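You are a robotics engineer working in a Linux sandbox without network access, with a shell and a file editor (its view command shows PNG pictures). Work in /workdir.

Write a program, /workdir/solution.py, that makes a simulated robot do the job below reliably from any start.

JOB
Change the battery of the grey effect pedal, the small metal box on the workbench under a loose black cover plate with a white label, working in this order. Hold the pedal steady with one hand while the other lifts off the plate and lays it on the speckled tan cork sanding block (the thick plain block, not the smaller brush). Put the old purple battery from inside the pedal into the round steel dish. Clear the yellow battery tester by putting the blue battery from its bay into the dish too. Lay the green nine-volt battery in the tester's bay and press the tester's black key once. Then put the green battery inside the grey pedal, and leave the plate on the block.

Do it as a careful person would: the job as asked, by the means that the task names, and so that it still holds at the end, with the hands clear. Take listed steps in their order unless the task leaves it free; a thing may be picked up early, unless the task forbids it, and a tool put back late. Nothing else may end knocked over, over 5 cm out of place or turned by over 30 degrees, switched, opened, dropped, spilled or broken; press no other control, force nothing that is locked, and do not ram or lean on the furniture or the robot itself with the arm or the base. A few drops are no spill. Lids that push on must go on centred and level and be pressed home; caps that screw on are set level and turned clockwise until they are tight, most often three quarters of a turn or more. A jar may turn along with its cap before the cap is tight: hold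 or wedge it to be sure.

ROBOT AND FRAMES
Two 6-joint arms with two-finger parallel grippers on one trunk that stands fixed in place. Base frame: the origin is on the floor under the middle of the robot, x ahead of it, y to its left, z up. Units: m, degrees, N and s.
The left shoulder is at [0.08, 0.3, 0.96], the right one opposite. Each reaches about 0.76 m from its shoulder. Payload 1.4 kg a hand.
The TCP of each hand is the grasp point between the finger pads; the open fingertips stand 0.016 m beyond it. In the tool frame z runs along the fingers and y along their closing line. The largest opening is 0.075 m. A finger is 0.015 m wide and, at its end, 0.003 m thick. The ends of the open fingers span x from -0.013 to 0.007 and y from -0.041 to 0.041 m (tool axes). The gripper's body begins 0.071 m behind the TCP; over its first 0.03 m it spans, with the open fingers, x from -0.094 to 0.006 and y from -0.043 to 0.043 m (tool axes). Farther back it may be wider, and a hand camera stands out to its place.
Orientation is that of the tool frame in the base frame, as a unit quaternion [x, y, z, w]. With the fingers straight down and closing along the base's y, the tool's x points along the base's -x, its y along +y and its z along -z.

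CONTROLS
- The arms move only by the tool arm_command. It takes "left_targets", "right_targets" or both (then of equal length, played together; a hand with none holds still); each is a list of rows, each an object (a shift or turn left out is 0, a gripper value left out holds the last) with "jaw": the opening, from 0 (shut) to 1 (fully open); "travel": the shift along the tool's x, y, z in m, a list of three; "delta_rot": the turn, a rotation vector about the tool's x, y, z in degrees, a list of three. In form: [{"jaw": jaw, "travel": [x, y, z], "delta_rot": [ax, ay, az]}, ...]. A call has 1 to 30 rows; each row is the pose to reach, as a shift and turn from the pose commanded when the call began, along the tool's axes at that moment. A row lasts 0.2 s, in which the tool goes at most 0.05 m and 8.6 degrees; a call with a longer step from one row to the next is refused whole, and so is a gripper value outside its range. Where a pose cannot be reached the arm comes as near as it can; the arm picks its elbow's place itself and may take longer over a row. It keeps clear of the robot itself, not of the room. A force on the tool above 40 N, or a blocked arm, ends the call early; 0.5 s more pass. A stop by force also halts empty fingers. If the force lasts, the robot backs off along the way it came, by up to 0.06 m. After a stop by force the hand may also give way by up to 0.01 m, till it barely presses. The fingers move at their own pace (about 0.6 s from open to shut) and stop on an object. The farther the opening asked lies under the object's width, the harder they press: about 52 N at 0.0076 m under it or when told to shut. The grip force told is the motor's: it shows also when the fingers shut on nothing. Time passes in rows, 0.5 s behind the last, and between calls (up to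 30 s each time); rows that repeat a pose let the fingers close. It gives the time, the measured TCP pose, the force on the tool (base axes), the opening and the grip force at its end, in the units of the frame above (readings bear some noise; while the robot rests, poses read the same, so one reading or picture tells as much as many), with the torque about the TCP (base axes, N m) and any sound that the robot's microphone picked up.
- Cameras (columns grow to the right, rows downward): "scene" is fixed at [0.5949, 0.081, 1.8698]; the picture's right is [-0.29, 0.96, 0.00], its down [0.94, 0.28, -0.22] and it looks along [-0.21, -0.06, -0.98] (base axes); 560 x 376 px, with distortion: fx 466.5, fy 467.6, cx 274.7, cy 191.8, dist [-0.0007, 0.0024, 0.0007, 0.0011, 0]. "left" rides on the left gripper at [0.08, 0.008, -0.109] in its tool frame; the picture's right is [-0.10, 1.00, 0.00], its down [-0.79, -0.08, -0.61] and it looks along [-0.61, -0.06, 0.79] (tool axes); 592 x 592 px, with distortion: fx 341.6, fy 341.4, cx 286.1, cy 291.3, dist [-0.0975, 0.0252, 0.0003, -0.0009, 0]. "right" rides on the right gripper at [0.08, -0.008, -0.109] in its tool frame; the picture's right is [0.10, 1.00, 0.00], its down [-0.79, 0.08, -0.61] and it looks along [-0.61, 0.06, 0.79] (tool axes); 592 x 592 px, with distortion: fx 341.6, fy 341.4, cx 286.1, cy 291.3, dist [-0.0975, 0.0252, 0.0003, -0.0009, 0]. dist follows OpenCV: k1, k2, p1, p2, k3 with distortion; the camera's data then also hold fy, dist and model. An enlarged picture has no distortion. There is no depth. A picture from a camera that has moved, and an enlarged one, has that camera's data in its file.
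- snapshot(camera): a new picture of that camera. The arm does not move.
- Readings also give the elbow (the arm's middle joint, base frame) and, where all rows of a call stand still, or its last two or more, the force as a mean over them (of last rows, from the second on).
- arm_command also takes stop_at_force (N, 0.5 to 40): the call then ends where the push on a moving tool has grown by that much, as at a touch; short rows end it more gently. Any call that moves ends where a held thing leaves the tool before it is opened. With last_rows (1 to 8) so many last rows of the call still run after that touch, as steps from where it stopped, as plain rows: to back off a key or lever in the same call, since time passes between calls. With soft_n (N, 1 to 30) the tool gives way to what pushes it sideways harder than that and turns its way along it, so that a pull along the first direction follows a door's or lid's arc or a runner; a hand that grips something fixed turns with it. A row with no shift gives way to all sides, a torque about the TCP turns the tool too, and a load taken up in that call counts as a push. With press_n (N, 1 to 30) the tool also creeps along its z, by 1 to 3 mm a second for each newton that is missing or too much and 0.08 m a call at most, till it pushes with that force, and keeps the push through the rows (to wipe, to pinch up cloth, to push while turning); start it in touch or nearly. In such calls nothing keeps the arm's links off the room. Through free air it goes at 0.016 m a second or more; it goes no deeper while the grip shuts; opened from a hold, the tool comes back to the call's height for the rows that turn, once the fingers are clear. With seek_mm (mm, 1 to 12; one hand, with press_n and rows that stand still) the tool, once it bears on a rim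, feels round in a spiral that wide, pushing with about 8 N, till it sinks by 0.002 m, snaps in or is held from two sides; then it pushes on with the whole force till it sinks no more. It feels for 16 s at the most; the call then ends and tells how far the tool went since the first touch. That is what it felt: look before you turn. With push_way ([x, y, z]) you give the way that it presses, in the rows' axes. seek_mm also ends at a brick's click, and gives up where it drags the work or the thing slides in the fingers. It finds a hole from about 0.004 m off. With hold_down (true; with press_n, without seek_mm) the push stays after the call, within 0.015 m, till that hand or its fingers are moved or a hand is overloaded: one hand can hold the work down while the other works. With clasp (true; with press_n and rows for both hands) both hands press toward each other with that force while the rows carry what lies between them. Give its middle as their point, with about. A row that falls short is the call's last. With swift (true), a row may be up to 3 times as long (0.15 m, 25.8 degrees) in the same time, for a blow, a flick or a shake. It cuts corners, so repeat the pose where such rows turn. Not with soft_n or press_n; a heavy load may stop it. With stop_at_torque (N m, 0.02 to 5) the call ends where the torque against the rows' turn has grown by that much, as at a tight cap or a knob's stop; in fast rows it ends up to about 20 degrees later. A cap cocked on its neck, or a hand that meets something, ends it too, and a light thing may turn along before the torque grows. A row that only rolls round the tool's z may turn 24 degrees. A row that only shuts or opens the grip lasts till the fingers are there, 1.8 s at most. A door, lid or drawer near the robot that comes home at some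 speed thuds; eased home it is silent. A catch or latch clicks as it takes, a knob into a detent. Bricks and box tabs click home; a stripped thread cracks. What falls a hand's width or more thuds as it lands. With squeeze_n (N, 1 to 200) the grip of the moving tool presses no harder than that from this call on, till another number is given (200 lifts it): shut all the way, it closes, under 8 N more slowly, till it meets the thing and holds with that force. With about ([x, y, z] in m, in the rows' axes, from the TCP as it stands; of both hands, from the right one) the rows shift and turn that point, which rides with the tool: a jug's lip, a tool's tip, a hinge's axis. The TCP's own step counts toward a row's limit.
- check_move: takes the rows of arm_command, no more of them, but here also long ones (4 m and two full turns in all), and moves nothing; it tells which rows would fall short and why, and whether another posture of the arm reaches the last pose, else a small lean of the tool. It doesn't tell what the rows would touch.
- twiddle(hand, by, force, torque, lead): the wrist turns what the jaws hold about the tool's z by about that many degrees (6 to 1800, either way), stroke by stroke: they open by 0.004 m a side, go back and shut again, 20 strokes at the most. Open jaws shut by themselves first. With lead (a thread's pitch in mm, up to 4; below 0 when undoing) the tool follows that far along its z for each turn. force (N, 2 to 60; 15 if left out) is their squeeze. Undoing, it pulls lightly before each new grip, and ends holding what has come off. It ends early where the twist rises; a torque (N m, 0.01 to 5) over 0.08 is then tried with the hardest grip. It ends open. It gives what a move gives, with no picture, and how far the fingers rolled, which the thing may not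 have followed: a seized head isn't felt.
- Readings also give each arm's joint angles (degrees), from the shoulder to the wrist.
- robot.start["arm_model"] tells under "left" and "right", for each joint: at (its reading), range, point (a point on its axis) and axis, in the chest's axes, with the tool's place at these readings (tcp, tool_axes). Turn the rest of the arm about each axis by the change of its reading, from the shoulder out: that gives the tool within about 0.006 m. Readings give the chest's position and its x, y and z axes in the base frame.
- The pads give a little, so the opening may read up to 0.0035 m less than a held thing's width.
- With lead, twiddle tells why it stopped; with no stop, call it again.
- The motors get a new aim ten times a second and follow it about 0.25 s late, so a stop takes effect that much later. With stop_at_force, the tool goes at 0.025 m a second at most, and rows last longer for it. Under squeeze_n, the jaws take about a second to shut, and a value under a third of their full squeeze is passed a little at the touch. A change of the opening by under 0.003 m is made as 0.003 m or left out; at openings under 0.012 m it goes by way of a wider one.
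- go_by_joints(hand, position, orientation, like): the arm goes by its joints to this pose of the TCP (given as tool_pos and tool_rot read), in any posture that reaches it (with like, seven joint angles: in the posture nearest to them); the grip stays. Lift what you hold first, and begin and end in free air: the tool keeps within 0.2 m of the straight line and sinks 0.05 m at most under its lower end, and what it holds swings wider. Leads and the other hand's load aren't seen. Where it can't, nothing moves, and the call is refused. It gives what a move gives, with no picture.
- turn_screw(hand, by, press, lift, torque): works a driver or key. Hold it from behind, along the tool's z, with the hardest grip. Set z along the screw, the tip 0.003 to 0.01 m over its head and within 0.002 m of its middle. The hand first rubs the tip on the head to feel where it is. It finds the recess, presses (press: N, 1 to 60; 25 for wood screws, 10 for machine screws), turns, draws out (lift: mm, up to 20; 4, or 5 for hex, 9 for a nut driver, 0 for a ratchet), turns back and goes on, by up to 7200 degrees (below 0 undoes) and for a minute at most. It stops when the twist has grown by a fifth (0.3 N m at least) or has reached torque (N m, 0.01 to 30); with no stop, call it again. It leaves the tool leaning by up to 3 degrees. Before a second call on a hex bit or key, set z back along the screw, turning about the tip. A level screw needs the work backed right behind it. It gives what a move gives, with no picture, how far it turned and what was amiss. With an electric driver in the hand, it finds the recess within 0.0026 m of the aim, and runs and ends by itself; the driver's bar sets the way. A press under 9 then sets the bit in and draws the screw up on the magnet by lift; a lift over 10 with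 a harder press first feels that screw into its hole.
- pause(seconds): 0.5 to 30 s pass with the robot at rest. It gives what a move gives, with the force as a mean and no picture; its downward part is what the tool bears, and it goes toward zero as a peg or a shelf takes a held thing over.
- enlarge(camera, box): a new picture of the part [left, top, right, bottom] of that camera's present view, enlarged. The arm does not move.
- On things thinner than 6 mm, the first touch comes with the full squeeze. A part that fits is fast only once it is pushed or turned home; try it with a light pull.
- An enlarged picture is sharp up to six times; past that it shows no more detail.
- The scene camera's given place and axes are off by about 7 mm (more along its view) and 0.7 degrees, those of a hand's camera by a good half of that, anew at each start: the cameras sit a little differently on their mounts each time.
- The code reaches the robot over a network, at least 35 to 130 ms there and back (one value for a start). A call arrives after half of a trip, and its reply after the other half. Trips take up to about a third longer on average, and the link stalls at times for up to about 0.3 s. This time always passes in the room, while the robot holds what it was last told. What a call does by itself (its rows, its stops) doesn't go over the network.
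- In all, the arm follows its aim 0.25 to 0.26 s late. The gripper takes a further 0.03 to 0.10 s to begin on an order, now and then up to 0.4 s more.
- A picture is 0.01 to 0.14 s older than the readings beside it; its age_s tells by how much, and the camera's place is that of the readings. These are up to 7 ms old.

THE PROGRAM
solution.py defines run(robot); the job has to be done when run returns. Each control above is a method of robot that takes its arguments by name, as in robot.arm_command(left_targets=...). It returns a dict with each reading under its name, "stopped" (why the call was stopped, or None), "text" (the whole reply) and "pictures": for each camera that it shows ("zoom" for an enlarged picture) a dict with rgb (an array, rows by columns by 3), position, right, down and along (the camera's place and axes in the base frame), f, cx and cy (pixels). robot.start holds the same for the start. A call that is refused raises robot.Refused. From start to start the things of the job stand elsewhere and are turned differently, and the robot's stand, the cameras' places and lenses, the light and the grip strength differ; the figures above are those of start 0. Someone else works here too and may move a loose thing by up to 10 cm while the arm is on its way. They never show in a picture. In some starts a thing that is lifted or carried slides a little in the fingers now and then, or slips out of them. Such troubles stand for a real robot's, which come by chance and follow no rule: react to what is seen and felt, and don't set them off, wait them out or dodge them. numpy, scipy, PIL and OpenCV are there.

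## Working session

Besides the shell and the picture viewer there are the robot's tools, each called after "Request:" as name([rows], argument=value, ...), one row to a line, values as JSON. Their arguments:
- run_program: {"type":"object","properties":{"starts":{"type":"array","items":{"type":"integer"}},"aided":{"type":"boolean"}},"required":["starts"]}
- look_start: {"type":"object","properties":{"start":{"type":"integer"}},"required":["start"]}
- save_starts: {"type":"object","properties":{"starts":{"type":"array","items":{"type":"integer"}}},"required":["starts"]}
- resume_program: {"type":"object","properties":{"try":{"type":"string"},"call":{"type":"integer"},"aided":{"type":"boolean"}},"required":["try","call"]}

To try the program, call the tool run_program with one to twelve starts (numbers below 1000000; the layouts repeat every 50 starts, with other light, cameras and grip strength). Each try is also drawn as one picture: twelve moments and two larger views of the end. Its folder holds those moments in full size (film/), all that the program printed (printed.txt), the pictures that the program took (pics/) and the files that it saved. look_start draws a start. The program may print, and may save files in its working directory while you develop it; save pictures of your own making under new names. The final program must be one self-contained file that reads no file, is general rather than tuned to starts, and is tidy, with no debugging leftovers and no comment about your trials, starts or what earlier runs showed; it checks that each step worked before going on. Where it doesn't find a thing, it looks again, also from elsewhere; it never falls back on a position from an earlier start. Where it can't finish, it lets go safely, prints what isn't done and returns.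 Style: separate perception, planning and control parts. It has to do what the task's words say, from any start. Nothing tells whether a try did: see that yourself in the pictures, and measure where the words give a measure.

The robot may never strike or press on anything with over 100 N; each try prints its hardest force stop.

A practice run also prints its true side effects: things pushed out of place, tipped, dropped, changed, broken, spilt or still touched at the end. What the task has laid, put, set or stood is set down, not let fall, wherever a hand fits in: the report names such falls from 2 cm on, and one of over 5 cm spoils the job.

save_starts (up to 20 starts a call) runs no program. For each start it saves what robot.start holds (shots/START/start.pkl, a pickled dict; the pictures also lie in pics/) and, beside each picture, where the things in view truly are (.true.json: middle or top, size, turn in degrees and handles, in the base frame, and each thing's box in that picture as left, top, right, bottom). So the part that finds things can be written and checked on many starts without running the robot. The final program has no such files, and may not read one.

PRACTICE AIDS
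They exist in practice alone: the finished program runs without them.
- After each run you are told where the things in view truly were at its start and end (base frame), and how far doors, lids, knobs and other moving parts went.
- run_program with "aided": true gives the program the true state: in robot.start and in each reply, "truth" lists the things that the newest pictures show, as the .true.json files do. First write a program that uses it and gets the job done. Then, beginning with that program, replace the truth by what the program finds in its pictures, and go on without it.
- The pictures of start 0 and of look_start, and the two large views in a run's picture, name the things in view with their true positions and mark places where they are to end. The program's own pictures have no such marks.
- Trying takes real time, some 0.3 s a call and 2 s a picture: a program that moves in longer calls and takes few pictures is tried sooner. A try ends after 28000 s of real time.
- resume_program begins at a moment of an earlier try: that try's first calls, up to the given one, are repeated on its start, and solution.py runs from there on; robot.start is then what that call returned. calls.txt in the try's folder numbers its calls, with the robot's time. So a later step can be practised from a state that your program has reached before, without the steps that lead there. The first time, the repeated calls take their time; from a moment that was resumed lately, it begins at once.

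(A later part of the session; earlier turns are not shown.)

```bash
cd /workdir; ls; ls src dev runs | head -100; cat dev/build.sh; cat src/10_geometry.py src/20_shapes.py
```

```text
dev
pics
runs
shots
solution.py
src
start0
view
dev:
base.py
build.sh
d004.pkl
dims.py
e1.py
e2.py
e3.py
e4.py
e5.py
kin.py
log.py
mont.py
sol.py
t1.py
t2.py
t3.py
t4.py
t5.py
util.py
viz.py

runs:
003_start0
004_start0
005_start27
005_start37
005_start4
006_start4
007_start0
008_start0
008_start13
008_start5

src:
10_geometry.py
20_shapes.py
30_vision.py
40_arm_model.py
60_drive.py
#!/bin/bash
# build.sh [extra files]: concatenates src (and extras) into solution.py, and src alone into dev/sol.py
cd /workdir
cat src/*.py > dev/sol.py
cat src/*.py "$@" > solution.py
import itertools
import math

import cv2
import numpy as np
from scipy.spatial.transform import Rotation

# ======================================================================================
# Geometry
# ======================================================================================

MM = 0.001
BENCH = 0.88
OPENING = 0.075
X, Y, Z = np.eye(3)
FINGERS_DOWN = np.diag([-1.0, 1.0, -1.0])


def turn(axis, degrees):
    return Rotation.from_rotvec(np.asarray(axis, float) * math.radians(degrees)).as_matrix()


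def rotvec(matrix):
    return Rotation.from_matrix(matrix).as_rotvec()


def unit(v):
    return v / np.maximum(np.linalg.norm(v, axis=-1, keepdims=True), 1e-12)


def wrap(degrees, period=360.0):
    return (degrees + period / 2) % period - period / 2


def lean(yaw, pitch, roll=0.0):
    """Tool axes: fingers down, rolled sideways, swung ahead by pitch, all turned by yaw."""
    return turn(Z, yaw) @ turn(Y, -pitch) @ turn(X, roll) @ FINGERS_DOWN


class Pose:
    """A rigid placement; `a @ b` chains two and `a(points)` maps points."""

    def __init__(self, p=(0.0, 0.0, 0.0), R=np.eye(3)):
        self.p, self.R = np.array(p, float), np.array(R, float)

    def __matmul__(self, other):
        return Pose(self(other.p), self.R @ other.R)

    def __call__(self, points):
        return np.asarray(points, float) @ self.R.T + self.p

    def inverse(self):
        return Pose(-self.R.T @ self.p, self.R.T)

    def local(self, points):
        return (np.asarray(points, float) - self.p) @ self.R

    def shifted(self, by):
        return Pose(self.p + by, self.R)

    def raised(self, by):
        return self.shifted(Z * by)

    def nudged(self, twist):
        """Shifted by twist[:3] and turned about its own origin by twist[3:] (base axes)."""
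        return Pose(self.p + twist[:3], Rotation.from_rotvec(twist[3:]).as_matrix() @ self.R)

    def twist_to(self, other):
        return np.r_[other.p - self.p, rotvec(other.R @ self.R.T)]

    def toward(self, other, share):
        return self.nudged(self.twist_to(other) * share)

    def gap(self, other):
        """Distance and angle (degrees) to another pose."""
        twist = self.twist_to(other)
        return np.linalg.norm(twist[:3]), math.degrees(np.linalg.norm(twist[3:]))

    @property
    def yaw(self):
        return math.degrees(math.atan2(self.R[1, 0], self.R[0, 0]))


def spread(shift, degrees, lift=None, tilt=None):
    """Covariance of a twist; height and tilt may have spreads of their own."""
    lift, tilt = shift if lift is None else lift, degrees if tilt is None else tilt
    return np.diag(np.r_[shift, shift, lift, np.radians([tilt, tilt, degrees])] ** 2 + 1e-14)


# ======================================================================================
# Shapes of the things and of the hand (mm, about each thing's middle)
# ======================================================================================

def _chroma(weights):
    return lambda rgb: 3 * (rgb @ np.float32(weights)) / (rgb.sum(-1) + 45)


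# Picture channels, each scaled so that a clear edge is a step of about 1.
CHANNELS = {
    "light": lambda rgb: rgb.mean(-1) / (0.35 * rgb.mean() + 35),
    "tan": lambda rgb: (rgb[..., 0] - rgb[..., 2]) / (0.25 * rgb.mean() + 25),
    "warm": _chroma([2.0, 0.0, -2.0]),
    "yellow": _chroma([0.0, 2.0, -2.0]),
    "green": _chroma([-1.0, 1.3, -0.3]),
    "blue": _chroma([-0.7, -0.3, 1.0]),
    "purple": _chroma([0.4, -1.8, 1.4]),
}
CHANNEL_NAMES = list(CHANNELS)


class Shape:
    """What a thing looks like (sampled edges) and the room that it takes (boxes)."""

    STEP = 3.0

    def __init__(self):
        self.rows, self.boxes = [], []

    def edge(self, a, b, face, side, channel, sign, radius=None):
        a, b = np.array(a, float), np.array(b, float)
        count = max(1, round(np.linalg.norm(b - a) / self.STEP))
        for share in (np.arange(count) + 0.5) / count:
            self.rows.append(np.r_[(a + (b - a) * share) * MM, unit(b - a), face, side,
                                   -1.0 if radius is None else radius * MM,
                                   CHANNEL_NAMES.index(channel), sign])
        return self

    def line(self, a, b, z, channel, sign):
        """A level line; the channel changes by `sign` from its left to its right."""
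        side = unit(np.array([b[1] - a[1], a[0] - b[0], 0.0]))
        return self.edge((*a, z), (*b, z), Z, side, channel, sign)

    def rectangle(self, xs, ys, z, channel, sign, corner=1.0):
        """A level rectangle; the channel changes by `sign` from inside to outside."""
        corners = np.array([(xs[0], ys[0]), (xs[1], ys[0]), (xs[1], ys[1]), (xs[0], ys[1])], float)
        for a, b in zip(corners, np.roll(corners, -1, 0)):
            self.line(a + unit(b - a) * corner, b - unit(b - a) * corner, z, channel, sign)
        return self

    def circle(self, x, y, z, radius, channel, sign):
        count = int(np.clip(2 * np.pi * radius / self.STEP, 10, 90))
        angles = np.linspace(0, 2 * np.pi, count + 1)
        ring = np.c_[x + radius * np.cos(angles), y + radius * np.sin(angles)]
        for a, b in zip(ring, ring[1:]):
            self.line(a, b, z, channel, sign)
        return self

    def outline(self, xs, ys, zs, radius, channel, sign, corner=None):
        """The silhouette of a box with rounded edges (`corner`: radius of the upright ones)."""
        limits, axes = np.array([xs, ys, zs], float), np.eye(3)
        corner = radius if corner is None else corner
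        for k in range(3):
            i, j = (k + 1) % 3, (k + 2) % 3
            r, trim = (corner, radius) if k == 2 else (radius, corner)
            for si, sj in itertools.product((-1, 1), repeat=2):
                a = np.zeros(3)
                a[i], a[j] = limits[i, int(si > 0)] - si * r, limits[j, int(sj > 0)] - sj * r
                self.edge(a + axes[k] * (limits[k, 0] + trim), a + axes[k] * (limits[k, 1] - trim),
                           axes[i] * si, axes[j] * sj, channel, sign, r)
        return self

    def box(self, xs, ys, zs):
        self.boxes.append(np.array([xs, ys, zs], float).T * MM)
        return self

    def done(self):
        self.rows = np.array(self.rows)
        boxes = np.array(self.boxes).reshape(-1, 2, 3)
        self.middles, self.halves = boxes.mean(1), (boxes[:, 1] - boxes[:, 0]) / 2
        self.extent = np.abs(boxes).max((0, 1), initial=0)
        return self

    def distance(self, points):
        """Signed distance of points (in the thing's frame) from its solid parts."""
        over = np.abs(points[:, None] - self.middles) - self.halves
        return (np.linalg.norm(np.maximum(over, 0), axis=2) + np.minimum(over.max(2), 0)).min(1)

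    def blocks(self, eye, points):
        """Which of the sight lines from eye to points pass through the solid parts."""
        ray = (points - eye)[:, None]
        ray = np.where(np.abs(ray) < 1e-9, 1e-9, ray)
        core = np.maximum(self.halves - 1.2 * MM, 0.2 * MM)
        a, b = (self.middles - core - eye) / ray, (self.middles + core - eye) / ray
        enter, leave = np.minimum(a, b).max(2), np.maximum(a, b).min(2)
        return ((enter < leave) & (enter > 0) & (enter < 1)).any(1)


class DishShape(Shape):
    RIM, FLOOR, TOP, BOTTOM = 73.0, 61.0, 21.0, -19.0

    def distance(self, points):
        flat = np.c_[np.hypot(points[:, 0], points[:, 1]), points[:, 2]] / MM
        nearest = []
        for a, b in (((0, self.BOTTOM), (self.FLOOR, self.BOTTOM)),
                     ((self.FLOOR, self.BOTTOM), (self.RIM, self.TOP))):
            a, way = np.array(a), np.subtract(b, a)
            share = np.clip((flat - a) @ way / (way @ way), 0, 1)
            nearest.append(np.linalg.norm(flat - a - share[:, None] * way, axis=1))
        return (np.min(nearest, 0) - 1.0) * MM

    def blocks(self, eye, points):
        heights = np.linspace(self.BOTTOM + 1, self.TOP - 1, 12) * MM
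        share = (heights - eye[2]) / np.minimum(points[:, 2:] - eye[2], -1e-6)
        reach = np.linalg.norm(eye[:2] + share[..., None] * (points - eye)[:, None, :2], axis=2)
        inside = reach < np.linspace(self.FLOOR + 1.5, self.RIM + 0.5, 12) * MM
        return (inside & (share < 1)).any(1) & (~inside & (share < 1)).any(1)


def plate_shape():
    shape = Shape().rectangle((-35, 35), (-15.7, 15.7), 2.8, "light", -1)
    for s in (1, -1):
        shape.line((-50 * s, -34.8 * s), (50 * s, -34.8 * s), 1.8, "light", 1)
        shape.line((58.8 * s, -25.5 * s), (58.8 * s, 25.5 * s), 1.8, "light", 1)
    for sx, sy in itertools.product((1, -1), repeat=2):
        shape.circle(54.8 * sx, 30.8 * sy, 1.5, 1.6, "light", 1)
    return shape.box((-60, 60), (-36, 36), (-1.5, 2.5)).done()


def pedal_shape():
    shape = Shape().outline((-61, 61), (-37, 37), (-11, 24), 0.8, "warm", 1, corner=5)
    shape.rectangle((-58, 58), (-34, 34), 24, "light", 1, corner=4)
    for s in (1, -1):
        shape.box(sorted((58 * s, 61 * s)), (-37, 37), (-11, 24))
        shape.box((-61, 61), sorted((34 * s, 37 * s)), (-11, 24))
    return shape.box((-61, 61), (-37, 37), (-11, -8)).box((-55, 55), (-31, 31), (-24, -11)).done()


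def tester_shape():
    shape = Shape().rectangle((-48.5, 1.5), (8.6, 30.6), 13.6, "light", -1)
    shape.rectangle((-51.8, 4.8), (6.1, 33), 13.4, "yellow", 1, corner=2)
    shape.circle(35, -18.2, 17, 7.8, "yellow", 1)
    shape.outline((-59.6, 60.1), (-40.3, 39.7), (-11, 13), 2.5, "yellow", -1)
    # Along the bay and the key the case is lower than its overall box.
    shape.rows = [r for r in shape.rows if r[12] < 0 or r[1] > 0 or r[2] < 0]
    shape.box((-60, 60), (-40, 40), (-13, 1)).box((-60, 60), (-1, 40), (1, 13))
    shape.box((1, 60), (-35, -1), (1, 13)).box((27, 43), (-26, -10), (13, 18))
    return shape.box((-60, 18), (-40, -35), (1, 9)).box((-60, -55), (-35, -1), (1, 9)).done()


def block_shape():
    shape = Shape().rectangle((-54, 54), (-30, 30), 15, "light", -1, corner=4)
    return shape.box((-55, 55), (-31, 31), (-15, 15)).done()


def dish_shape():
    shape = DishShape().circle(0, 0, DishShape.TOP, DishShape.RIM, "warm", 1)
    shape.circle(0, 0, DishShape.BOTTOM, DishShape.FLOOR, "light", -1)
    return shape.box((-75, 75), (-75, 75), (-21, 21)).done()


def battery_shape(colour):
    """The terminals are at the +x end, the print on the +z face."""
    shape = Shape().outline((-24, 21), (-13, 13), (-8.5, 8.5), 2.0, colour, -1)
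    return shape.box((-24, 24), (-13, 13), (-8.5, 8.5)).done()


def fingers_shape(opening):
    """The outlines of both fingertips as the hand's camera sees them, in the tool frame."""
    shape = Shape()
    shape.STEP = 1.2
    for s in (1, -1):
        def at(x, y, z):
            return x, s * (opening / MM / 2 + y), z
        for a, b, side in ((at(6.5, 3.2, 13), at(6.5, 6.8, -12), s * Y),
                           (at(6.0, 0.3, 15.8), at(6.0, 2.5, 15.8), Z),
                           (at(5.0, 0, 16), at(-4, 0, 16), -s * Y),
                           (at(-6, 0, 15), at(-28, 0.5, -9), -s * Y)):
            shape.edge(a, b, X, side, "tan", 1)
    return shape.done()
```

```bash
cd /workdir; cat src/30_vision.py
```

```text
# ======================================================================================
# Perception: pictures, and fitting shapes to them
# ======================================================================================

class View:
    """One picture with its lens, and the pose at which its camera is believed to be."""

    def __init__(self, picture):
        self.rgb = np.float32(picture["rgb"])
        axes = np.array([picture["right"], picture["down"], picture["along"]]).T
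        self.pose = Pose(picture["position"], Rotation.from_matrix(axes).as_matrix())
        self.focal = np.array([picture["f"], picture.get("fy", picture["f"])])
        self.centre = np.array([picture["cx"], picture["cy"]])
        self.dist = picture.get("dist", np.zeros(5))
        self.size = np.array(self.rgb.shape[1::-1])
        self.covered = np.zeros(self.rgb.shape[:2], bool)
        self._cache = {}

    def project(self, points, pose=None):
        local = (pose or self.pose).local(points)
        depth = np.maximum(local[..., 2], 1e-3)
        x, y = np.clip(local[..., 0] / depth, -1e3, 1e3), np.clip(local[..., 1] / depth, -1e3, 1e3)
        k1, k2, p1, p2, k3 = self.dist
        r = np.minimum(x * x + y * y, 2.5)
        gain = 1 + r * (k1 + r * (k2 + r * k3))
        bent = (x * gain + 2 * p1 * x * y + p2 * (r + 2 * x * x),
                y * gain + 2 * p2 * x * y + p1 * (r + 2 * y * y))
        return np.stack(bent, -1) * self.focal + self.centre

    def shows(self, pixels, border=4):
        inside = ((pixels > border) & (pixels < self.size - 1 - border)).all(-1)
        u, v = np.moveaxis(np.clip(pixels, 0, self.size - 1).astype(int), -1, 0)
        return inside & ~self.covered[v, u]

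    def channel(self, name):
        if name not in self._cache:
            self._cache[name] = np.float32(CHANNELS[name](cv2.GaussianBlur(self.rgb, (0, 0), 0.7)))
        return self._cache[name]

    def sample(self, image, pixels):
        pixels = np.float32(np.clip(pixels, -1e4, 1e4))
        return cv2.remap(image, pixels[..., 0], pixels[..., 1], cv2.INTER_LINEAR,
                         borderMode=cv2.BORDER_REPLICATE)

    def response(self, channel, sector, shrink):
        """How much of an edge faces the way of `sector` (of 16), in a shrunk picture."""
        key = (channel, sector, shrink)
        if key not in self._cache:
            if (channel, shrink) not in self._cache:
                small = cv2.resize(self.channel(channel), None, fx=1 / shrink, fy=1 / shrink,
                                   interpolation=cv2.INTER_AREA)
                self._cache[channel, shrink] = [cv2.Sobel(small, cv2.CV_32F, *d) / 4
                                                for d in ((1, 0), (0, 1))]
            gx, gy = self._cache[channel, shrink]
            c, s = math.cos(sector * np.pi / 8), math.sin(sector * np.pi / 8)
            edge = np.clip((gx * c + gy * s - np.abs(gy * c - gx * s) - 0.04) / 0.45, 0, 1)
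            edge = cv2.GaussianBlur(cv2.dilate(edge, np.ones((2, 2)), anchor=(0, 0)), (0, 0), 0.8)
            self._cache[key] = edge
        return self._cache[key]


class Thing:
    """A shape with the pose at which it is believed to be (None while that is unknown)."""

    def __init__(self, name, shape, pose=None):
        self.name, self.shape, self.pose = name, shape, pose

    def at(self, pose):
        return Thing(self.name, self.shape, pose)


class Edges:
    """The edge samples of a thing that a camera should see."""

    def __init__(self, view, camera, thing, others=()):
        rows, pose = thing.shape.rows, thing.pose
        points = pose(rows[:, 0:3])
        tangent, face, side = (rows[:, k:k + 3] @ pose.R.T for k in (3, 6, 9))
        sight = unit(camera.p - points)
        facing, siding = (face * sight).sum(1), (side * sight).sum(1)
        rounded = rows[:, 12] >= 0
        outward = unit(np.cross(tangent, sight))
        outward *= np.sign((outward * (face + side)).sum(1))[:, None]
        points += outward * np.maximum(rows[:, 12:13], 0)
        side = np.where(rounded[:, None], outward, side)
        pixels = view.project(points, camera)
        keep = np.where(rounded, facing * siding < 0, facing > 0.12)
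        self.possible = max(1, keep.sum())
        keep &= view.shows(pixels) & (camera.local(points)[:, 2] > 0.03)
        for other in [thing, *others]:
            if other.pose is not None and keep.any():
                keep[keep] = ~other.shape.blocks(other.pose.local(camera.p),
                                                 other.pose.local(points[keep]))
        self.points, self.pixels = points[keep], pixels[keep]
        self.along = unit(view.project(self.points + tangent[keep] * 1e-4, camera) - self.pixels)
        across = view.project(self.points + side[keep] * 1e-4, camera) - self.pixels
        self.normal = self.along[:, ::-1] * [1, -1]
        self.normal *= (np.sign((self.normal * across).sum(1)) * rows[keep, 14])[:, None]
        self.channels = rows[keep, 13].astype(int)

    def __len__(self):
        return len(self.points)

    def match(self, view, reach):
        """Offset along each normal to the likeliest edge in the picture, and its strength."""
        steps = np.arange(-math.ceil(reach) - 2.0, math.ceil(reach) + 2.5, 0.5)
        line = self.pixels[:, None] + steps[:, None] * self.normal[:, None]
        profile = np.zeros(line.shape[:2])
        for index in np.unique(self.channels):
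            mine, image = self.channels == index, view.channel(CHANNEL_NAMES[index])
            profile[mine] = np.mean([view.sample(image, line[mine] + k * self.along[mine, None])
                                     for k in (-1.5, 0.0, 1.5)], 0)
        rise = profile[:, 4:] - profile[:, :-4]
        left, mid, right, steps = rise[:, :-2], rise[:, 1:-1], rise[:, 2:], steps[3:-3]
        worth = np.sqrt(np.maximum(mid, 0)) * np.exp(-0.5 * (steps / reach) ** 2)
        best = np.argmax(worth * ((mid >= left) & (mid > right)), 1)
        a, b, c = (v[np.arange(len(best)), best] for v in (left, mid, right))
        peak = (b >= a) & (b > c)
        offset = steps[best] + 0.25 * (c - a) / np.maximum(2 * b - a - c, 1e-6) * peak
        return offset, np.clip((b - 0.04) / 0.16, 0, 1) * peak


class Fit:
    """Joint fit of a camera's pose and of things' poses to the edges in one picture.

    `subjects` pairs each thing with the covariance of its pose; `others` only hide edges.
    """

    def __init__(self, view, camera_spread, subjects, others=()):
        self.view, self.others = view, list(others)
        self.priors = [view.pose] + [thing.pose for thing, _ in subjects]
        self.spreads = [camera_spread] + [cov for _, cov in subjects]
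        self.things = [thing for thing, _ in subjects]
        self.poses = list(self.priors)
        self.matched, self.seen, self.shown, self.cost = {}, {}, {}, 0.0

    @property
    def camera(self):
        return self.poses[0]

    def pose_of(self, thing):
        return self.poses[1 + self.things.index(thing)]

    def edges(self):
        placed = [thing.at(pose) for thing, pose in zip(self.things, self.poses[1:])]
        return [Edges(self.view, self.camera, thing,
                      [o for o in placed + self.others if o.name != thing.name]) for thing in placed]

    def _slopes(self, points, k):
        """Pixel motion of points on thing k for a twist of the camera and of that thing."""
        pixels = self.view.project(points, self.camera)
        shift = np.stack([(self.view.project(points + a * 1e-5, self.camera) - pixels) / 1e-5
                          for a in np.eye(3)], -1)
        slopes = np.zeros((len(points), 2, 6 * len(self.poses)))
        for index, sign in ((0, -1), (k + 1, 1)):
            arm = (points - self.poses[index].p)[:, None]
            slopes[..., 6 * index:6 * index + 6] = sign * np.concatenate(
                [shift, np.cross(arm, shift)], -1)
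        return slopes

    def _prior(self):
        weight = np.zeros((6 * len(self.poses),) * 2)
        for k, cov in enumerate(self.spreads):
            weight[6 * k:6 * k + 6, 6 * k:6 * k + 6] = np.linalg.inv(cov)
        return weight, np.concatenate([a.twist_to(b) for a, b in zip(self.priors, self.poses)])

    def _step(self, slopes, offsets, weights):
        weight, drift = self._prior()
        self.information = slopes.T @ (slopes * weights[:, None]) + weight
        step = np.linalg.solve(self.information, slopes.T @ (offsets * weights) - weight @ drift)
        self.poses = [pose.nudged(twist) for pose, twist in zip(self.poses, step.reshape(-1, 6))]

    def refine(self, reaches=(7, 5, 4, 3, 2, 1.5, 1.5)):
        for reach in reaches:
            parts = []
            for k, edges in enumerate(self.edges()):
                if len(edges):
                    offset, strength = edges.match(self.view, reach)
                    slopes = np.einsum("ni,nij->nj", edges.normal, self._slopes(edges.points, k))
                    parts.append((slopes, offset,
                                  strength / (1 + (2 * offset / reach) ** 2) / (0.6 + 0.4 * reach) ** 2))
            if parts:
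                self._step(*map(np.concatenate, zip(*parts)))
        for thing, edges in zip(self.things, self.edges()):
            good = 0.0
            if len(edges):
                offset, strength = edges.match(self.view, 2.0)
                slack = 1.0 + 0.35 * MM * self.view.focal[0] / np.linalg.norm(
                    edges.points - self.camera.p, axis=1)
                good = (strength * np.exp(-0.5 * (offset / slack) ** 2)).sum()
            self.matched[thing.name], self.seen[thing.name] = good, len(edges)
            self.shown[thing.name] = len(edges) / edges.possible
        weight, drift = self._prior()
        self.cost = drift @ weight @ drift
        return self

    def quality(self, thing):
        """The share of the thing's visible edges that the picture bears out."""
        return self.matched[thing.name] / max(self.seen[thing.name], 12)

    def search(self, draws=24, keep=3):
        """Refine from the best of several starts, each slid over the picture to fit."""
        random = np.random.default_rng(0)
        roots = [np.linalg.cholesky(cov) for cov in self.spreads]
        edges = self.edges()
        if not sum(map(len, edges)):
            return self.refine(())
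        slopes = np.concatenate([self._slopes(e.points, k) for k, e in enumerate(edges)]).mean(0)
        wander = slopes @ np.linalg.inv(self._prior()[0]) @ slopes.T
        radius = float(np.clip(3 * math.sqrt(np.linalg.eigvalsh(wander)[-1]), 8, 150))
        extent = np.ptp(np.concatenate([e.pixels for e in edges]), axis=0).max()
        shrink = int(np.clip(extent / 45, 1, 4))
        starts = []
        for draw in range(draws):
            self.poses = [prior.nudged(root @ random.normal(size=6) * (draw > 0))
                          for prior, root in zip(self.priors, roots)]
            self._slide(edges, None)
            found = self.edges()
            score, shift = self._best_shift(found, radius, shrink)
            if score > 0:
                self._slide(found, shift)
                weight, drift = self._prior()
                starts.append((score - 0.3 * drift @ weight @ drift, draw, self.poses))
        results = []
        for poses in [self.priors] + [s[2] for s in sorted(starts, reverse=True)[:keep]]:
            self.poses = poses
            self.refine((2 * shrink + 2, 1.5 * shrink + 1.5, 4, 3, 2))
            merit = sum(self.matched.values()) - 0.25 * sum(self.seen.values()) - 0.5 * self.cost
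            results.append((merit, len(results), self.poses))
        self.poses = max(results)[2]
        return self.refine((3, 2, 1.5, 1.5))

    def _slide(self, edges, shift):
        """Move the poses so that the edges land `shift` pixels on (None: where `edges` were)."""
        slopes, offsets = [], []
        for k, e in enumerate(edges):
            if len(e):
                points = e.points if shift is not None else self.poses[k + 1](
                    self.priors[k + 1].local(e.points))
                slopes.append(self._slopes(points, k))
                offsets.append(e.pixels - self.view.project(points, self.camera)
                               + (0 if shift is None else shift))
        slopes, offsets = np.concatenate(slopes), np.concatenate(offsets)
        if shift is None:
            slopes, offsets = slopes.mean(0), offsets.mean(0)
            cov = np.linalg.inv(self._prior()[0])
            step = cov @ slopes.T @ np.linalg.solve(slopes @ cov @ slopes.T + np.eye(2), offsets)
            self.poses = [p.nudged(t) for p, t in zip(self.poses, step.reshape(-1, 6))]
        else:
            self._step(slopes.reshape(-1, slopes.shape[-1]), offsets.ravel(),
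                       np.full(offsets.size, 0.1))

    def _best_shift(self, edges, radius, shrink):
        r = math.ceil(radius / shrink)
        score = np.zeros((2 * r + 1, 2 * r + 1), np.float32)
        for e in edges:
            sectors = np.round(np.arctan2(e.normal[:, 1], e.normal[:, 0]) * 8 / np.pi).astype(int) % 16
            for (u, v), sector, channel in zip((e.pixels // shrink).astype(int), sectors, e.channels):
                patch = self.view.response(CHANNEL_NAMES[channel], sector, shrink)[
                    max(v - r, 0):v + r + 1, max(u - r, 0):u + r + 1]
                top, left = max(r - v, 0), max(r - u, 0)
                score[top:top + patch.shape[0], left:left + patch.shape[1]] += patch
        v, u = np.unravel_index(score.argmax(), score.shape)
        return float(score[v, u]), np.array([u - r, v - r], float) * shrink
```

```bash
cd /workdir; cat src/40_arm_model.py src/60_drive.py; cat dev/log.py dev/e5.py dev/viz.py dev/util.py dev/mont.py
```

```text
# ======================================================================================
# Planning: the arm's geometry
# ======================================================================================

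class Kinematics:
    """A turret, three pitch joints in one plane, a wrist that swings out of it, and a roll."""

    def __init__(self, model, chest):
        self.joints = [k for k, axis in enumerate(model["axis"]) if np.linalg.norm(axis) > 0.5]
        self.at = np.array(model["at"])[self.joints]
        self.limits = np.array(model["range"])[self.joints]
        self.points = chest(np.array(model["point"])[self.joints])
        self.axes = unit(np.array(model["axis"])[self.joints] @ chest.R.T)
        self.tool = chest @ Pose(model["tcp"],
                                 Rotation.from_matrix(np.array(model["tool_axes"]).T).as_matrix())
        wrist = self.points[5] + self.axes[5] * (self.axes[5] @ (self.points[4] - self.points[5]))
        self.wrist_in_tool = self.tool.local(wrist)
        outward = np.cross(self.axes[1], Z)
        shoulder, elbow, knuckle, centre = (
            complex((p - self.points[0]) @ outward, p[2]) for p in (*self.points[1:4], wrist))
        self.shoulder, self.links = shoulder, np.array([elbow - shoulder, knuckle - elbow])
        self.last_link = centre - knuckle
        self.signs = np.array([np.sign(self.axes[0, 2]), 1, 1, 1,
                               np.sign(np.cross(self.axes[4], self.tool.R[:, 2]) @ self.axes[1]),
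                               np.sign(self.axes[5] @ self.tool.R[:, 2])])
        self.pitch_at = np.angle(complex(self.tool.R[:, 2] @ outward, self.tool.R[2, 2]))
        self.zero = self._angles(self.tool.p[None], self.tool.R[None])[0][0]

    def forward(self, q):
        """The tool's pose, and a point on each joint's axis with that axis."""
        moved, points, axes = Pose(), [], []
        for point, axis, angle in zip(self.points, self.axes, q - self.at):
            points.append(moved(point))
            axes.append(moved.R @ axis)
            R = turn(axis, angle)
            moved = moved @ Pose(point - R @ point, R)
        return moved @ self.tool, np.array(points), np.array(axes)

    def slopes(self, q):
        """The tool's pose, and its twist for a degree of each joint."""
        tool, points, axes = self.forward(q)
        return tool, np.radians(np.vstack([np.cross(axes, tool.p - points).T, axes.T]))

    def _angles(self, p, R):
        wrist = p + R @ self.wrist_in_tool
        flat = (wrist - self.points[0]) * [1, 1, 0]
        outward = unit(flat)
        normal, along = np.cross(Z, outward), R[:, :, 2]
        pitch = np.arctan2(along[:, 2], (along * outward).sum(1))
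        span = (np.linalg.norm(flat, axis=1) + 1j * wrist[:, 2] - self.shoulder
                - self.last_link * np.exp(1j * (pitch - self.pitch_at)))
        a, b = np.abs(self.links)
        cosine = (np.abs(span) ** 2 + a * a - b * b) / (2 * a * np.abs(span))
        upper = a * np.exp(1j * (np.angle(span) + np.arccos(np.clip(cosine, -1, 1))))
        first, second = -np.angle(upper), -np.angle(span - upper)
        hinge = np.cross(along, normal)
        angles = np.stack([np.arctan2(outward[:, 1], outward[:, 0]), first, second - first,
                           -pitch - second, np.arcsin((along * normal).sum(1)),
                           np.arctan2((hinge * R[:, :, 1]).sum(1), -(hinge * R[:, :, 0]).sum(1))], 1)
        return np.degrees(angles), np.abs(cosine) - 1

    def inverse(self, p, R):
        """Joint angles for arrays of poses, and how many degrees each keeps from its limits."""
        angles, excess = self._angles(p, R)
        middle = self.limits.mean(1)
        q = middle + wrap(self.at + self.signs * (angles - self.zero) - middle)
        margin = np.minimum(q - self.limits[:, 0], self.limits[:, 1] - q).min(1)
        return q, np.minimum(margin, -excess * 600)


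def finger_section(z):
    """Back edge (x) and thickness of a finger at z along the tool, in mm."""
    return (np.interp(z, [-55, -48, -32, 16], [-94, -72, -49, -5]),
            np.interp(z, [-62, -14, 16], [23, 7, 3]))


def hand_balls(opening, side):
    """Balls (x, y, z, radius) that cover a hand, in its tool frame; the fingers are points."""
    half, balls = opening / MM / 2, []
    for z in (*np.arange(16, -21, -3), -26, -33, -40, -48, -55):
        back, thick = finger_section(z)
        for x, y, s in itertools.product(np.linspace(6.5, back, 3 if z > -10 else 5),
                                         (0, thick), (1, -1)):
            balls.append((x, s * (half + y), z, 0))
    wide = max(half + 17, 32)
    balls += [(x, y, -76, 18) for x in np.linspace(-80, -8, 4) for y in np.linspace(-wide, wide, 5)]
    balls += [(-44, 0, z, 36) for z in (-115, -145, -175, -205)]
    balls += [(x, 0, -124, 12) for x in (0, 20, 40, 60)] + [(88, 8 * side, -122, 22)]
    return np.array(balls) * MM


def clearance(balls, pose, things, cap=0.03):
    """The least gap between balls carried at `pose` and the things or the bench."""
    points, radii = pose(balls[:, :3]), balls[:, 3]
    gap = min(cap, (points[:, 2] - radii).min() - BENCH)
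    for thing in things:
        local = thing.pose.local(points)
        near = (np.abs(local) < thing.shape.extent + (radii + gap)[:, None]).all(1) if gap > 0 else []
        if np.any(near):
            gap = min(gap, (thing.shape.distance(local[near]) - radii[near]).min())
    return gap


# ======================================================================================
# Control: driving the joints
# ======================================================================================

class Drive:
    """Moves one arm's joints to where they are wanted, allowing for their friction.

    A joint rests short of its command by `play`, on the side it came from, plus a `bias`.
    """

    PLAY = np.array([0.15, 0.55, 0.42, 0.36, 0.2, 0.2])

    def __init__(self, robot, side):
        self.robot, self.side = robot, side
        chest = Pose(robot.start["chest position"], np.array(robot.start["chest axes"]).T)
        self.model = Kinematics(robot.start["arm_model"][side], chest)
        self.lag, self.bias = np.zeros(6), np.zeros(6)
        self.read(robot.start)

    def read(self, reply):
        def get(name):
            return reply[f"{self.side}_{name}"]
        q = np.array(get("joint angles"))[self.model.joints]
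        tool, slopes = self.model.slopes(q)
        self.q = q + np.linalg.pinv(slopes[:3]) @ (get("tool_pos") - tool.p)
        self.opening, self.grip = get("gripper_width"), get("gripper_force")
        self.force = np.array(get("contact_force"))

    def _rows(self, path, speed):
        """Joint commands, one for each row, that lead along the path."""
        lag, start, commands = self.lag.copy(), self.q, []
        for goal in path:
            shift, angle = self.model.forward(start)[0].gap(self.model.forward(goal)[0])
            count = max(1, math.ceil(shift / (0.2 * speed)), math.ceil(angle / 6),
                        math.ceil(np.abs(goal - start).max() / 8))
            moving = np.abs(goal - start) > 0.04
            lag = np.where(moving, self.bias + np.sign(goal - start) * self.PLAY, lag)
            commands += [start + (goal - start) * (k + 1) / count + lag for k in range(count)]
            start = goal
        return commands, moving

    def send(self, commands, opening=None, **options):
        """Play joint commands; gives the reason if the robot stopped early."""
        for first in range(0, len(commands), 30):
            origin, rows = self.model.forward(self.q + self.lag)[0].inverse(), []
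            for command in commands[first:first + 30]:
                step = origin @ self.model.forward(command)[0]
                rows.append({"travel": step.p.tolist(), "delta_rot": np.degrees(rotvec(step.R)).tolist()})
            if opening is not None:
                rows[0]["jaw"] = float(np.clip(opening / OPENING, 0, 1))
            reply = self.robot.arm_command(**{f"{self.side}_targets": rows}, **options)
            self.read(reply)
            self.reply = reply
            stopped = reply["stopped"] or next((k for k in reply if "out of reach" in k), None)
            self.lag = self.bias.copy() if stopped else command - self.q
            if stopped:
                return stopped
        return None

    def follow(self, path, speed=0.15, opening=None, free=True, **options):
        """Go through joint waypoints; in free air, learn from what is left over."""
        commands, moving = self._rows(path, speed)
        stopped = self.send(commands, opening, **options)
        if free and not stopped:
            self.bias += 0.6 * moving * np.clip(path[-1] - self.q, -1, 1)
        return stopped


import pickle
class Log:
    def __init__(s,robot):
        s.r=robot; s.start=robot.start; s.Refused=robot.Refused; s.log=[('start',{},s.strip(robot.start))]; s.last=dict(robot.start)
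    def strip(s,r):
        r=dict(r); r['pictures']={c:{k:(cv2.imencode('.jpg',v[:,:,::-1],[1,97,cv2.IMWRITE_JPEG_SAMPLING_FACTOR,cv2.IMWRITE_JPEG_SAMPLING_FACTOR_444])[1] if k=='rgb' else v) for k,v in p.items()} for c,p in r.get('pictures',{}).items()}
        return r
    def __getattr__(s,n):
        def f(**k):
            r=getattr(s.r,n)(**k); s.log.append((n,k,s.strip(r))); s.last.update(r); return r
        return f
    def save(s): pickle.dump(s.log,open('log.pkl','wb'))
def run(robot):
    r=Log(robot); rng=np.random.default_rng(1); np.set_printoptions(suppress=True)
    P=np.array([t['centre'] for t in robot.start['truth'] if t['name']=='grey effect pedal'][0]); P[2]=0
    try:
        for h in('left','right'):
            D=Drive(r,h); K=D.model; s=1 if h=='left' else -1
            def ik(T): return K.inverse(T.p[None],T.R[None])
            def to(p,yaw,pitch,roll=0,n=2,sp=0.15):
                while ik(Pose(p,lean(yaw,pitch,roll)))[1][0]<4 and pitch<65: pitch+=2
                T=Pose(p,lean(yaw,pitch,roll)); o=[]
                for i in range(n):
                    st=D.follow([ik(T)[0][0]],speed=sp if i==0 else 0.03); o.append(((K.forward(D.q)[0].p-T.p)*1e3).round(1))
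                    if st: o.append(st)
                print(h,np.round(p,3),pitch,*o); return pitch
            to([0.28,0.3*s,1.02],0,0,n=1); to([0.35,0.25*s,1.08],0,20,n=1)
            if h=='left': V=[(-.1,.05,1.03,-10,20),(-.03,0,1.02,0,30),(-.07,0.006,.98,0,25),(-.05,0,1.0,-40,25),(-.04,0,1.0,30,30),(.02,0,1.0,-80,30),(.02,.0,1.0,-45,35),(-.08,0.02,1.0,-100,10),(-.05,0,.99,0,45)]
            else: V=[(-.05,-.15,1.02,10,20),(.04,-.17,1.0,0,30),(.03,-.16,.97,0,22),(.03,-.15,.98,80,25),(.03,-.16,.98,-70,10),(.04,-.03,1.0,50,40),(0,0,1.01,20,35),(.02,0,1.02,85,40),(-.07,-.02,1.0,0,10)]
            for k,(x,y,z,yaw,pitch) in enumerate(V):
                pitch=to(P+[x,y,z],yaw,pitch); r.snapshot(camera=h)
                if k in(0,2,8): r.enlarge(camera=h,box=[156,150,426,420])
                if k in(2,5):
                    for d in([0,0,-.015],[.003,0,-.015],[.003,.003,-.015],[0,0,-.013],[0,0,-.02],[-.01,0,0]):
                        to(P+[x,y,z]+d,yaw,pitch,n=3,sp=0.04)
                    r.snapshot(camera=h)
            to([0.33,0.3*s,1.08],0,20,n=1)
    finally: r.save()
import sys; sys.path.insert(0,'/workdir/dev')
from sol import *
from util import loadlog, mont
import json, pickle, glob
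def draw(fit,scale=1,crop=False):
    im=cv2.resize(np.uint8(255*(fit.view.rgb[:,:,::-1]/255)**0.8),None,fx=scale,fy=scale,interpolation=cv2.INTER_CUBIC)
    px=[]
    for e in fit.edges():
        if not len(e): continue
        o,s=e.match(fit.view,2); px.append(e.pixels)
        for p,oo,ss in zip(e.pixels,o,s):
            q=(p+.5)*scale-.5
            cv2.circle(im,(int(q[0]*16),int(q[1]*16)),18,(0,255,0) if ss>.5 and abs(oo)<1.3 else (0,0,255),-1,cv2.LINE_AA,4)
    if crop and px:
        px=np.concatenate(px)*scale; a=np.maximum(px.min(0)-25,0).astype(int); b=(px.max(0)+25).astype(int); im=im[a[1]:b[1],a[0]:b[0]]
    return im
NAMES={'grey effect pedal':'pedal','pedal base plate':'plate','battery tester':'tester','sanding block':'block','steel parts dish':'dish','old nine-volt battery':'purple','blue nine-volt battery':'blue','green nine-volt battery':'green'}
def shape_of(n):
    return battery_shape(n) if n in('purple','blue','green') else globals()[n+'_shape']()
def truth_things(lst):
    out={}
    for t in lst:
        n=NAMES.get(t['name'])
        if n:
            c=list(t['centre']); 
            if 'foot_top_z' in t: c[2]=np.mean(t['foot_top_z'])
            out[n]=Thing(n,shape_of(n),Pose(c,turn(Z,t['yaw'])))
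    return out
def truth0(i):
    l=[]
    for c in ('left','right','scene'): l+=json.load(open(f'/workdir/shots/{i%50}/pics/000_{c}.true.json'))['things']
    T=truth_things(l)
    if 'tester' not in T: T['tester']=Thing('tester',tester_shape(),Pose(T['pedal'].pose.p*[1,1,0]+[.05,-.18,.893],turn(Z,-90)))
    return T
def readpose(r,h): return Pose(r[h+'_tool_pos'],Rotation.from_quat(r[h+'_tool_rot']).as_matrix())
import numpy as np, cv2, pickle
from mont import mont
def loadlog(d):
    L=pickle.load(open(d+'/log.pkl','rb'))
    for n,k,r in L:
        for p in r.get('pictures',{}).values(): p['rgb']=cv2.imdecode(p['rgb'],1)[:,:,::-1].copy()
    return L
def proj(p,P):
    d=np.asarray(P,float)-p['position']; z=d@p['along']; x=d@p['right']/z; y=d@p['down']/z
    if 'dist' in p:
        k1,k2,p1,p2,k3=p['dist']; r=x*x+y*y; g=1+k1*r+k2*r*r+k3*r**3
        x,y=x*g+2*p1*x*y+p2*(r+2*x*x),y*g+p1*(r+2*y*y)+2*p2*x*y
    return np.stack([p['cx']+p['f']*x,p['cy']+p.get('fy',p['f'])*y],-1)
def ortho(p,c,z,hw,hh,res=0.0002,yaw=0,grid=True):
    "picture: right = object's x, up = object's y"
    xs=np.arange(-hw,hw,res); ys=-np.arange(-hh,hh,res); X,Y=np.meshgrid(xs,ys)
    a=np.radians(yaw)
    P=np.stack([c[0]+X*np.cos(a)-Y*np.sin(a),c[1]+X*np.sin(a)+Y*np.cos(a),0*X+z],-1); uv=proj(p,P).astype(np.float32)
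    im=cv2.remap(p['rgb'][:,:,::-1].copy(),uv[...,0],uv[...,1],cv2.INTER_CUBIC)
    if grid:
        for k in range(-20,21):
            u=int(round((k*0.01+hw)/res)); v=int(round((hh-k*0.01)/res))
            cv2.line(im,(u,0),(u,10),(0,0,255),1); cv2.putText(im,str(k*10),(u-10,24),0,0.4,(0,0,255),1)
            cv2.line(im,(0,v),(10,v),(0,0,255),1); cv2.putText(im,str(k*10),(12,v+4),0,0.4,(0,0,255),1)
    return im
import sys, cv2, numpy as np
def mont(files, out, cols=3, scale=1.0, labels=None):
    ims=[cv2.imread(f) if isinstance(f,str) else f for f in files]
    ims=[cv2.resize(i,None,fx=scale,fy=scale,interpolation=cv2.INTER_AREA if scale<1 else cv2.INTER_CUBIC) for i in ims]
    h=max(i.shape[0] for i in ims); w=max(i.shape[1] for i in ims)
    rows=(len(ims)+cols-1)//cols
    M=np.zeros((rows*h,cols*w,3),np.uint8)
    for k,i in enumerate(ims):
        r,c=divmod(k,cols); M[r*h:r*h+i.shape[0],c*w:c*w+i.shape[1]]=i
        t=labels[k] if labels else (files[k].split('/')[-1] if isinstance(files[k],str) else str(k))
        cv2.putText(M,str(t),(c*w+4,r*h+14),0,0.5,(0,0,0),3); cv2.putText(M,str(t),(c*w+4,r*h+14),0,0.5,(0,255,255),1)
    cv2.imwrite(out,M)
if __name__=='__main__':
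    mont(sys.argv[4:],sys.argv[1],int(sys.argv[2]),float(sys.argv[3]))
```

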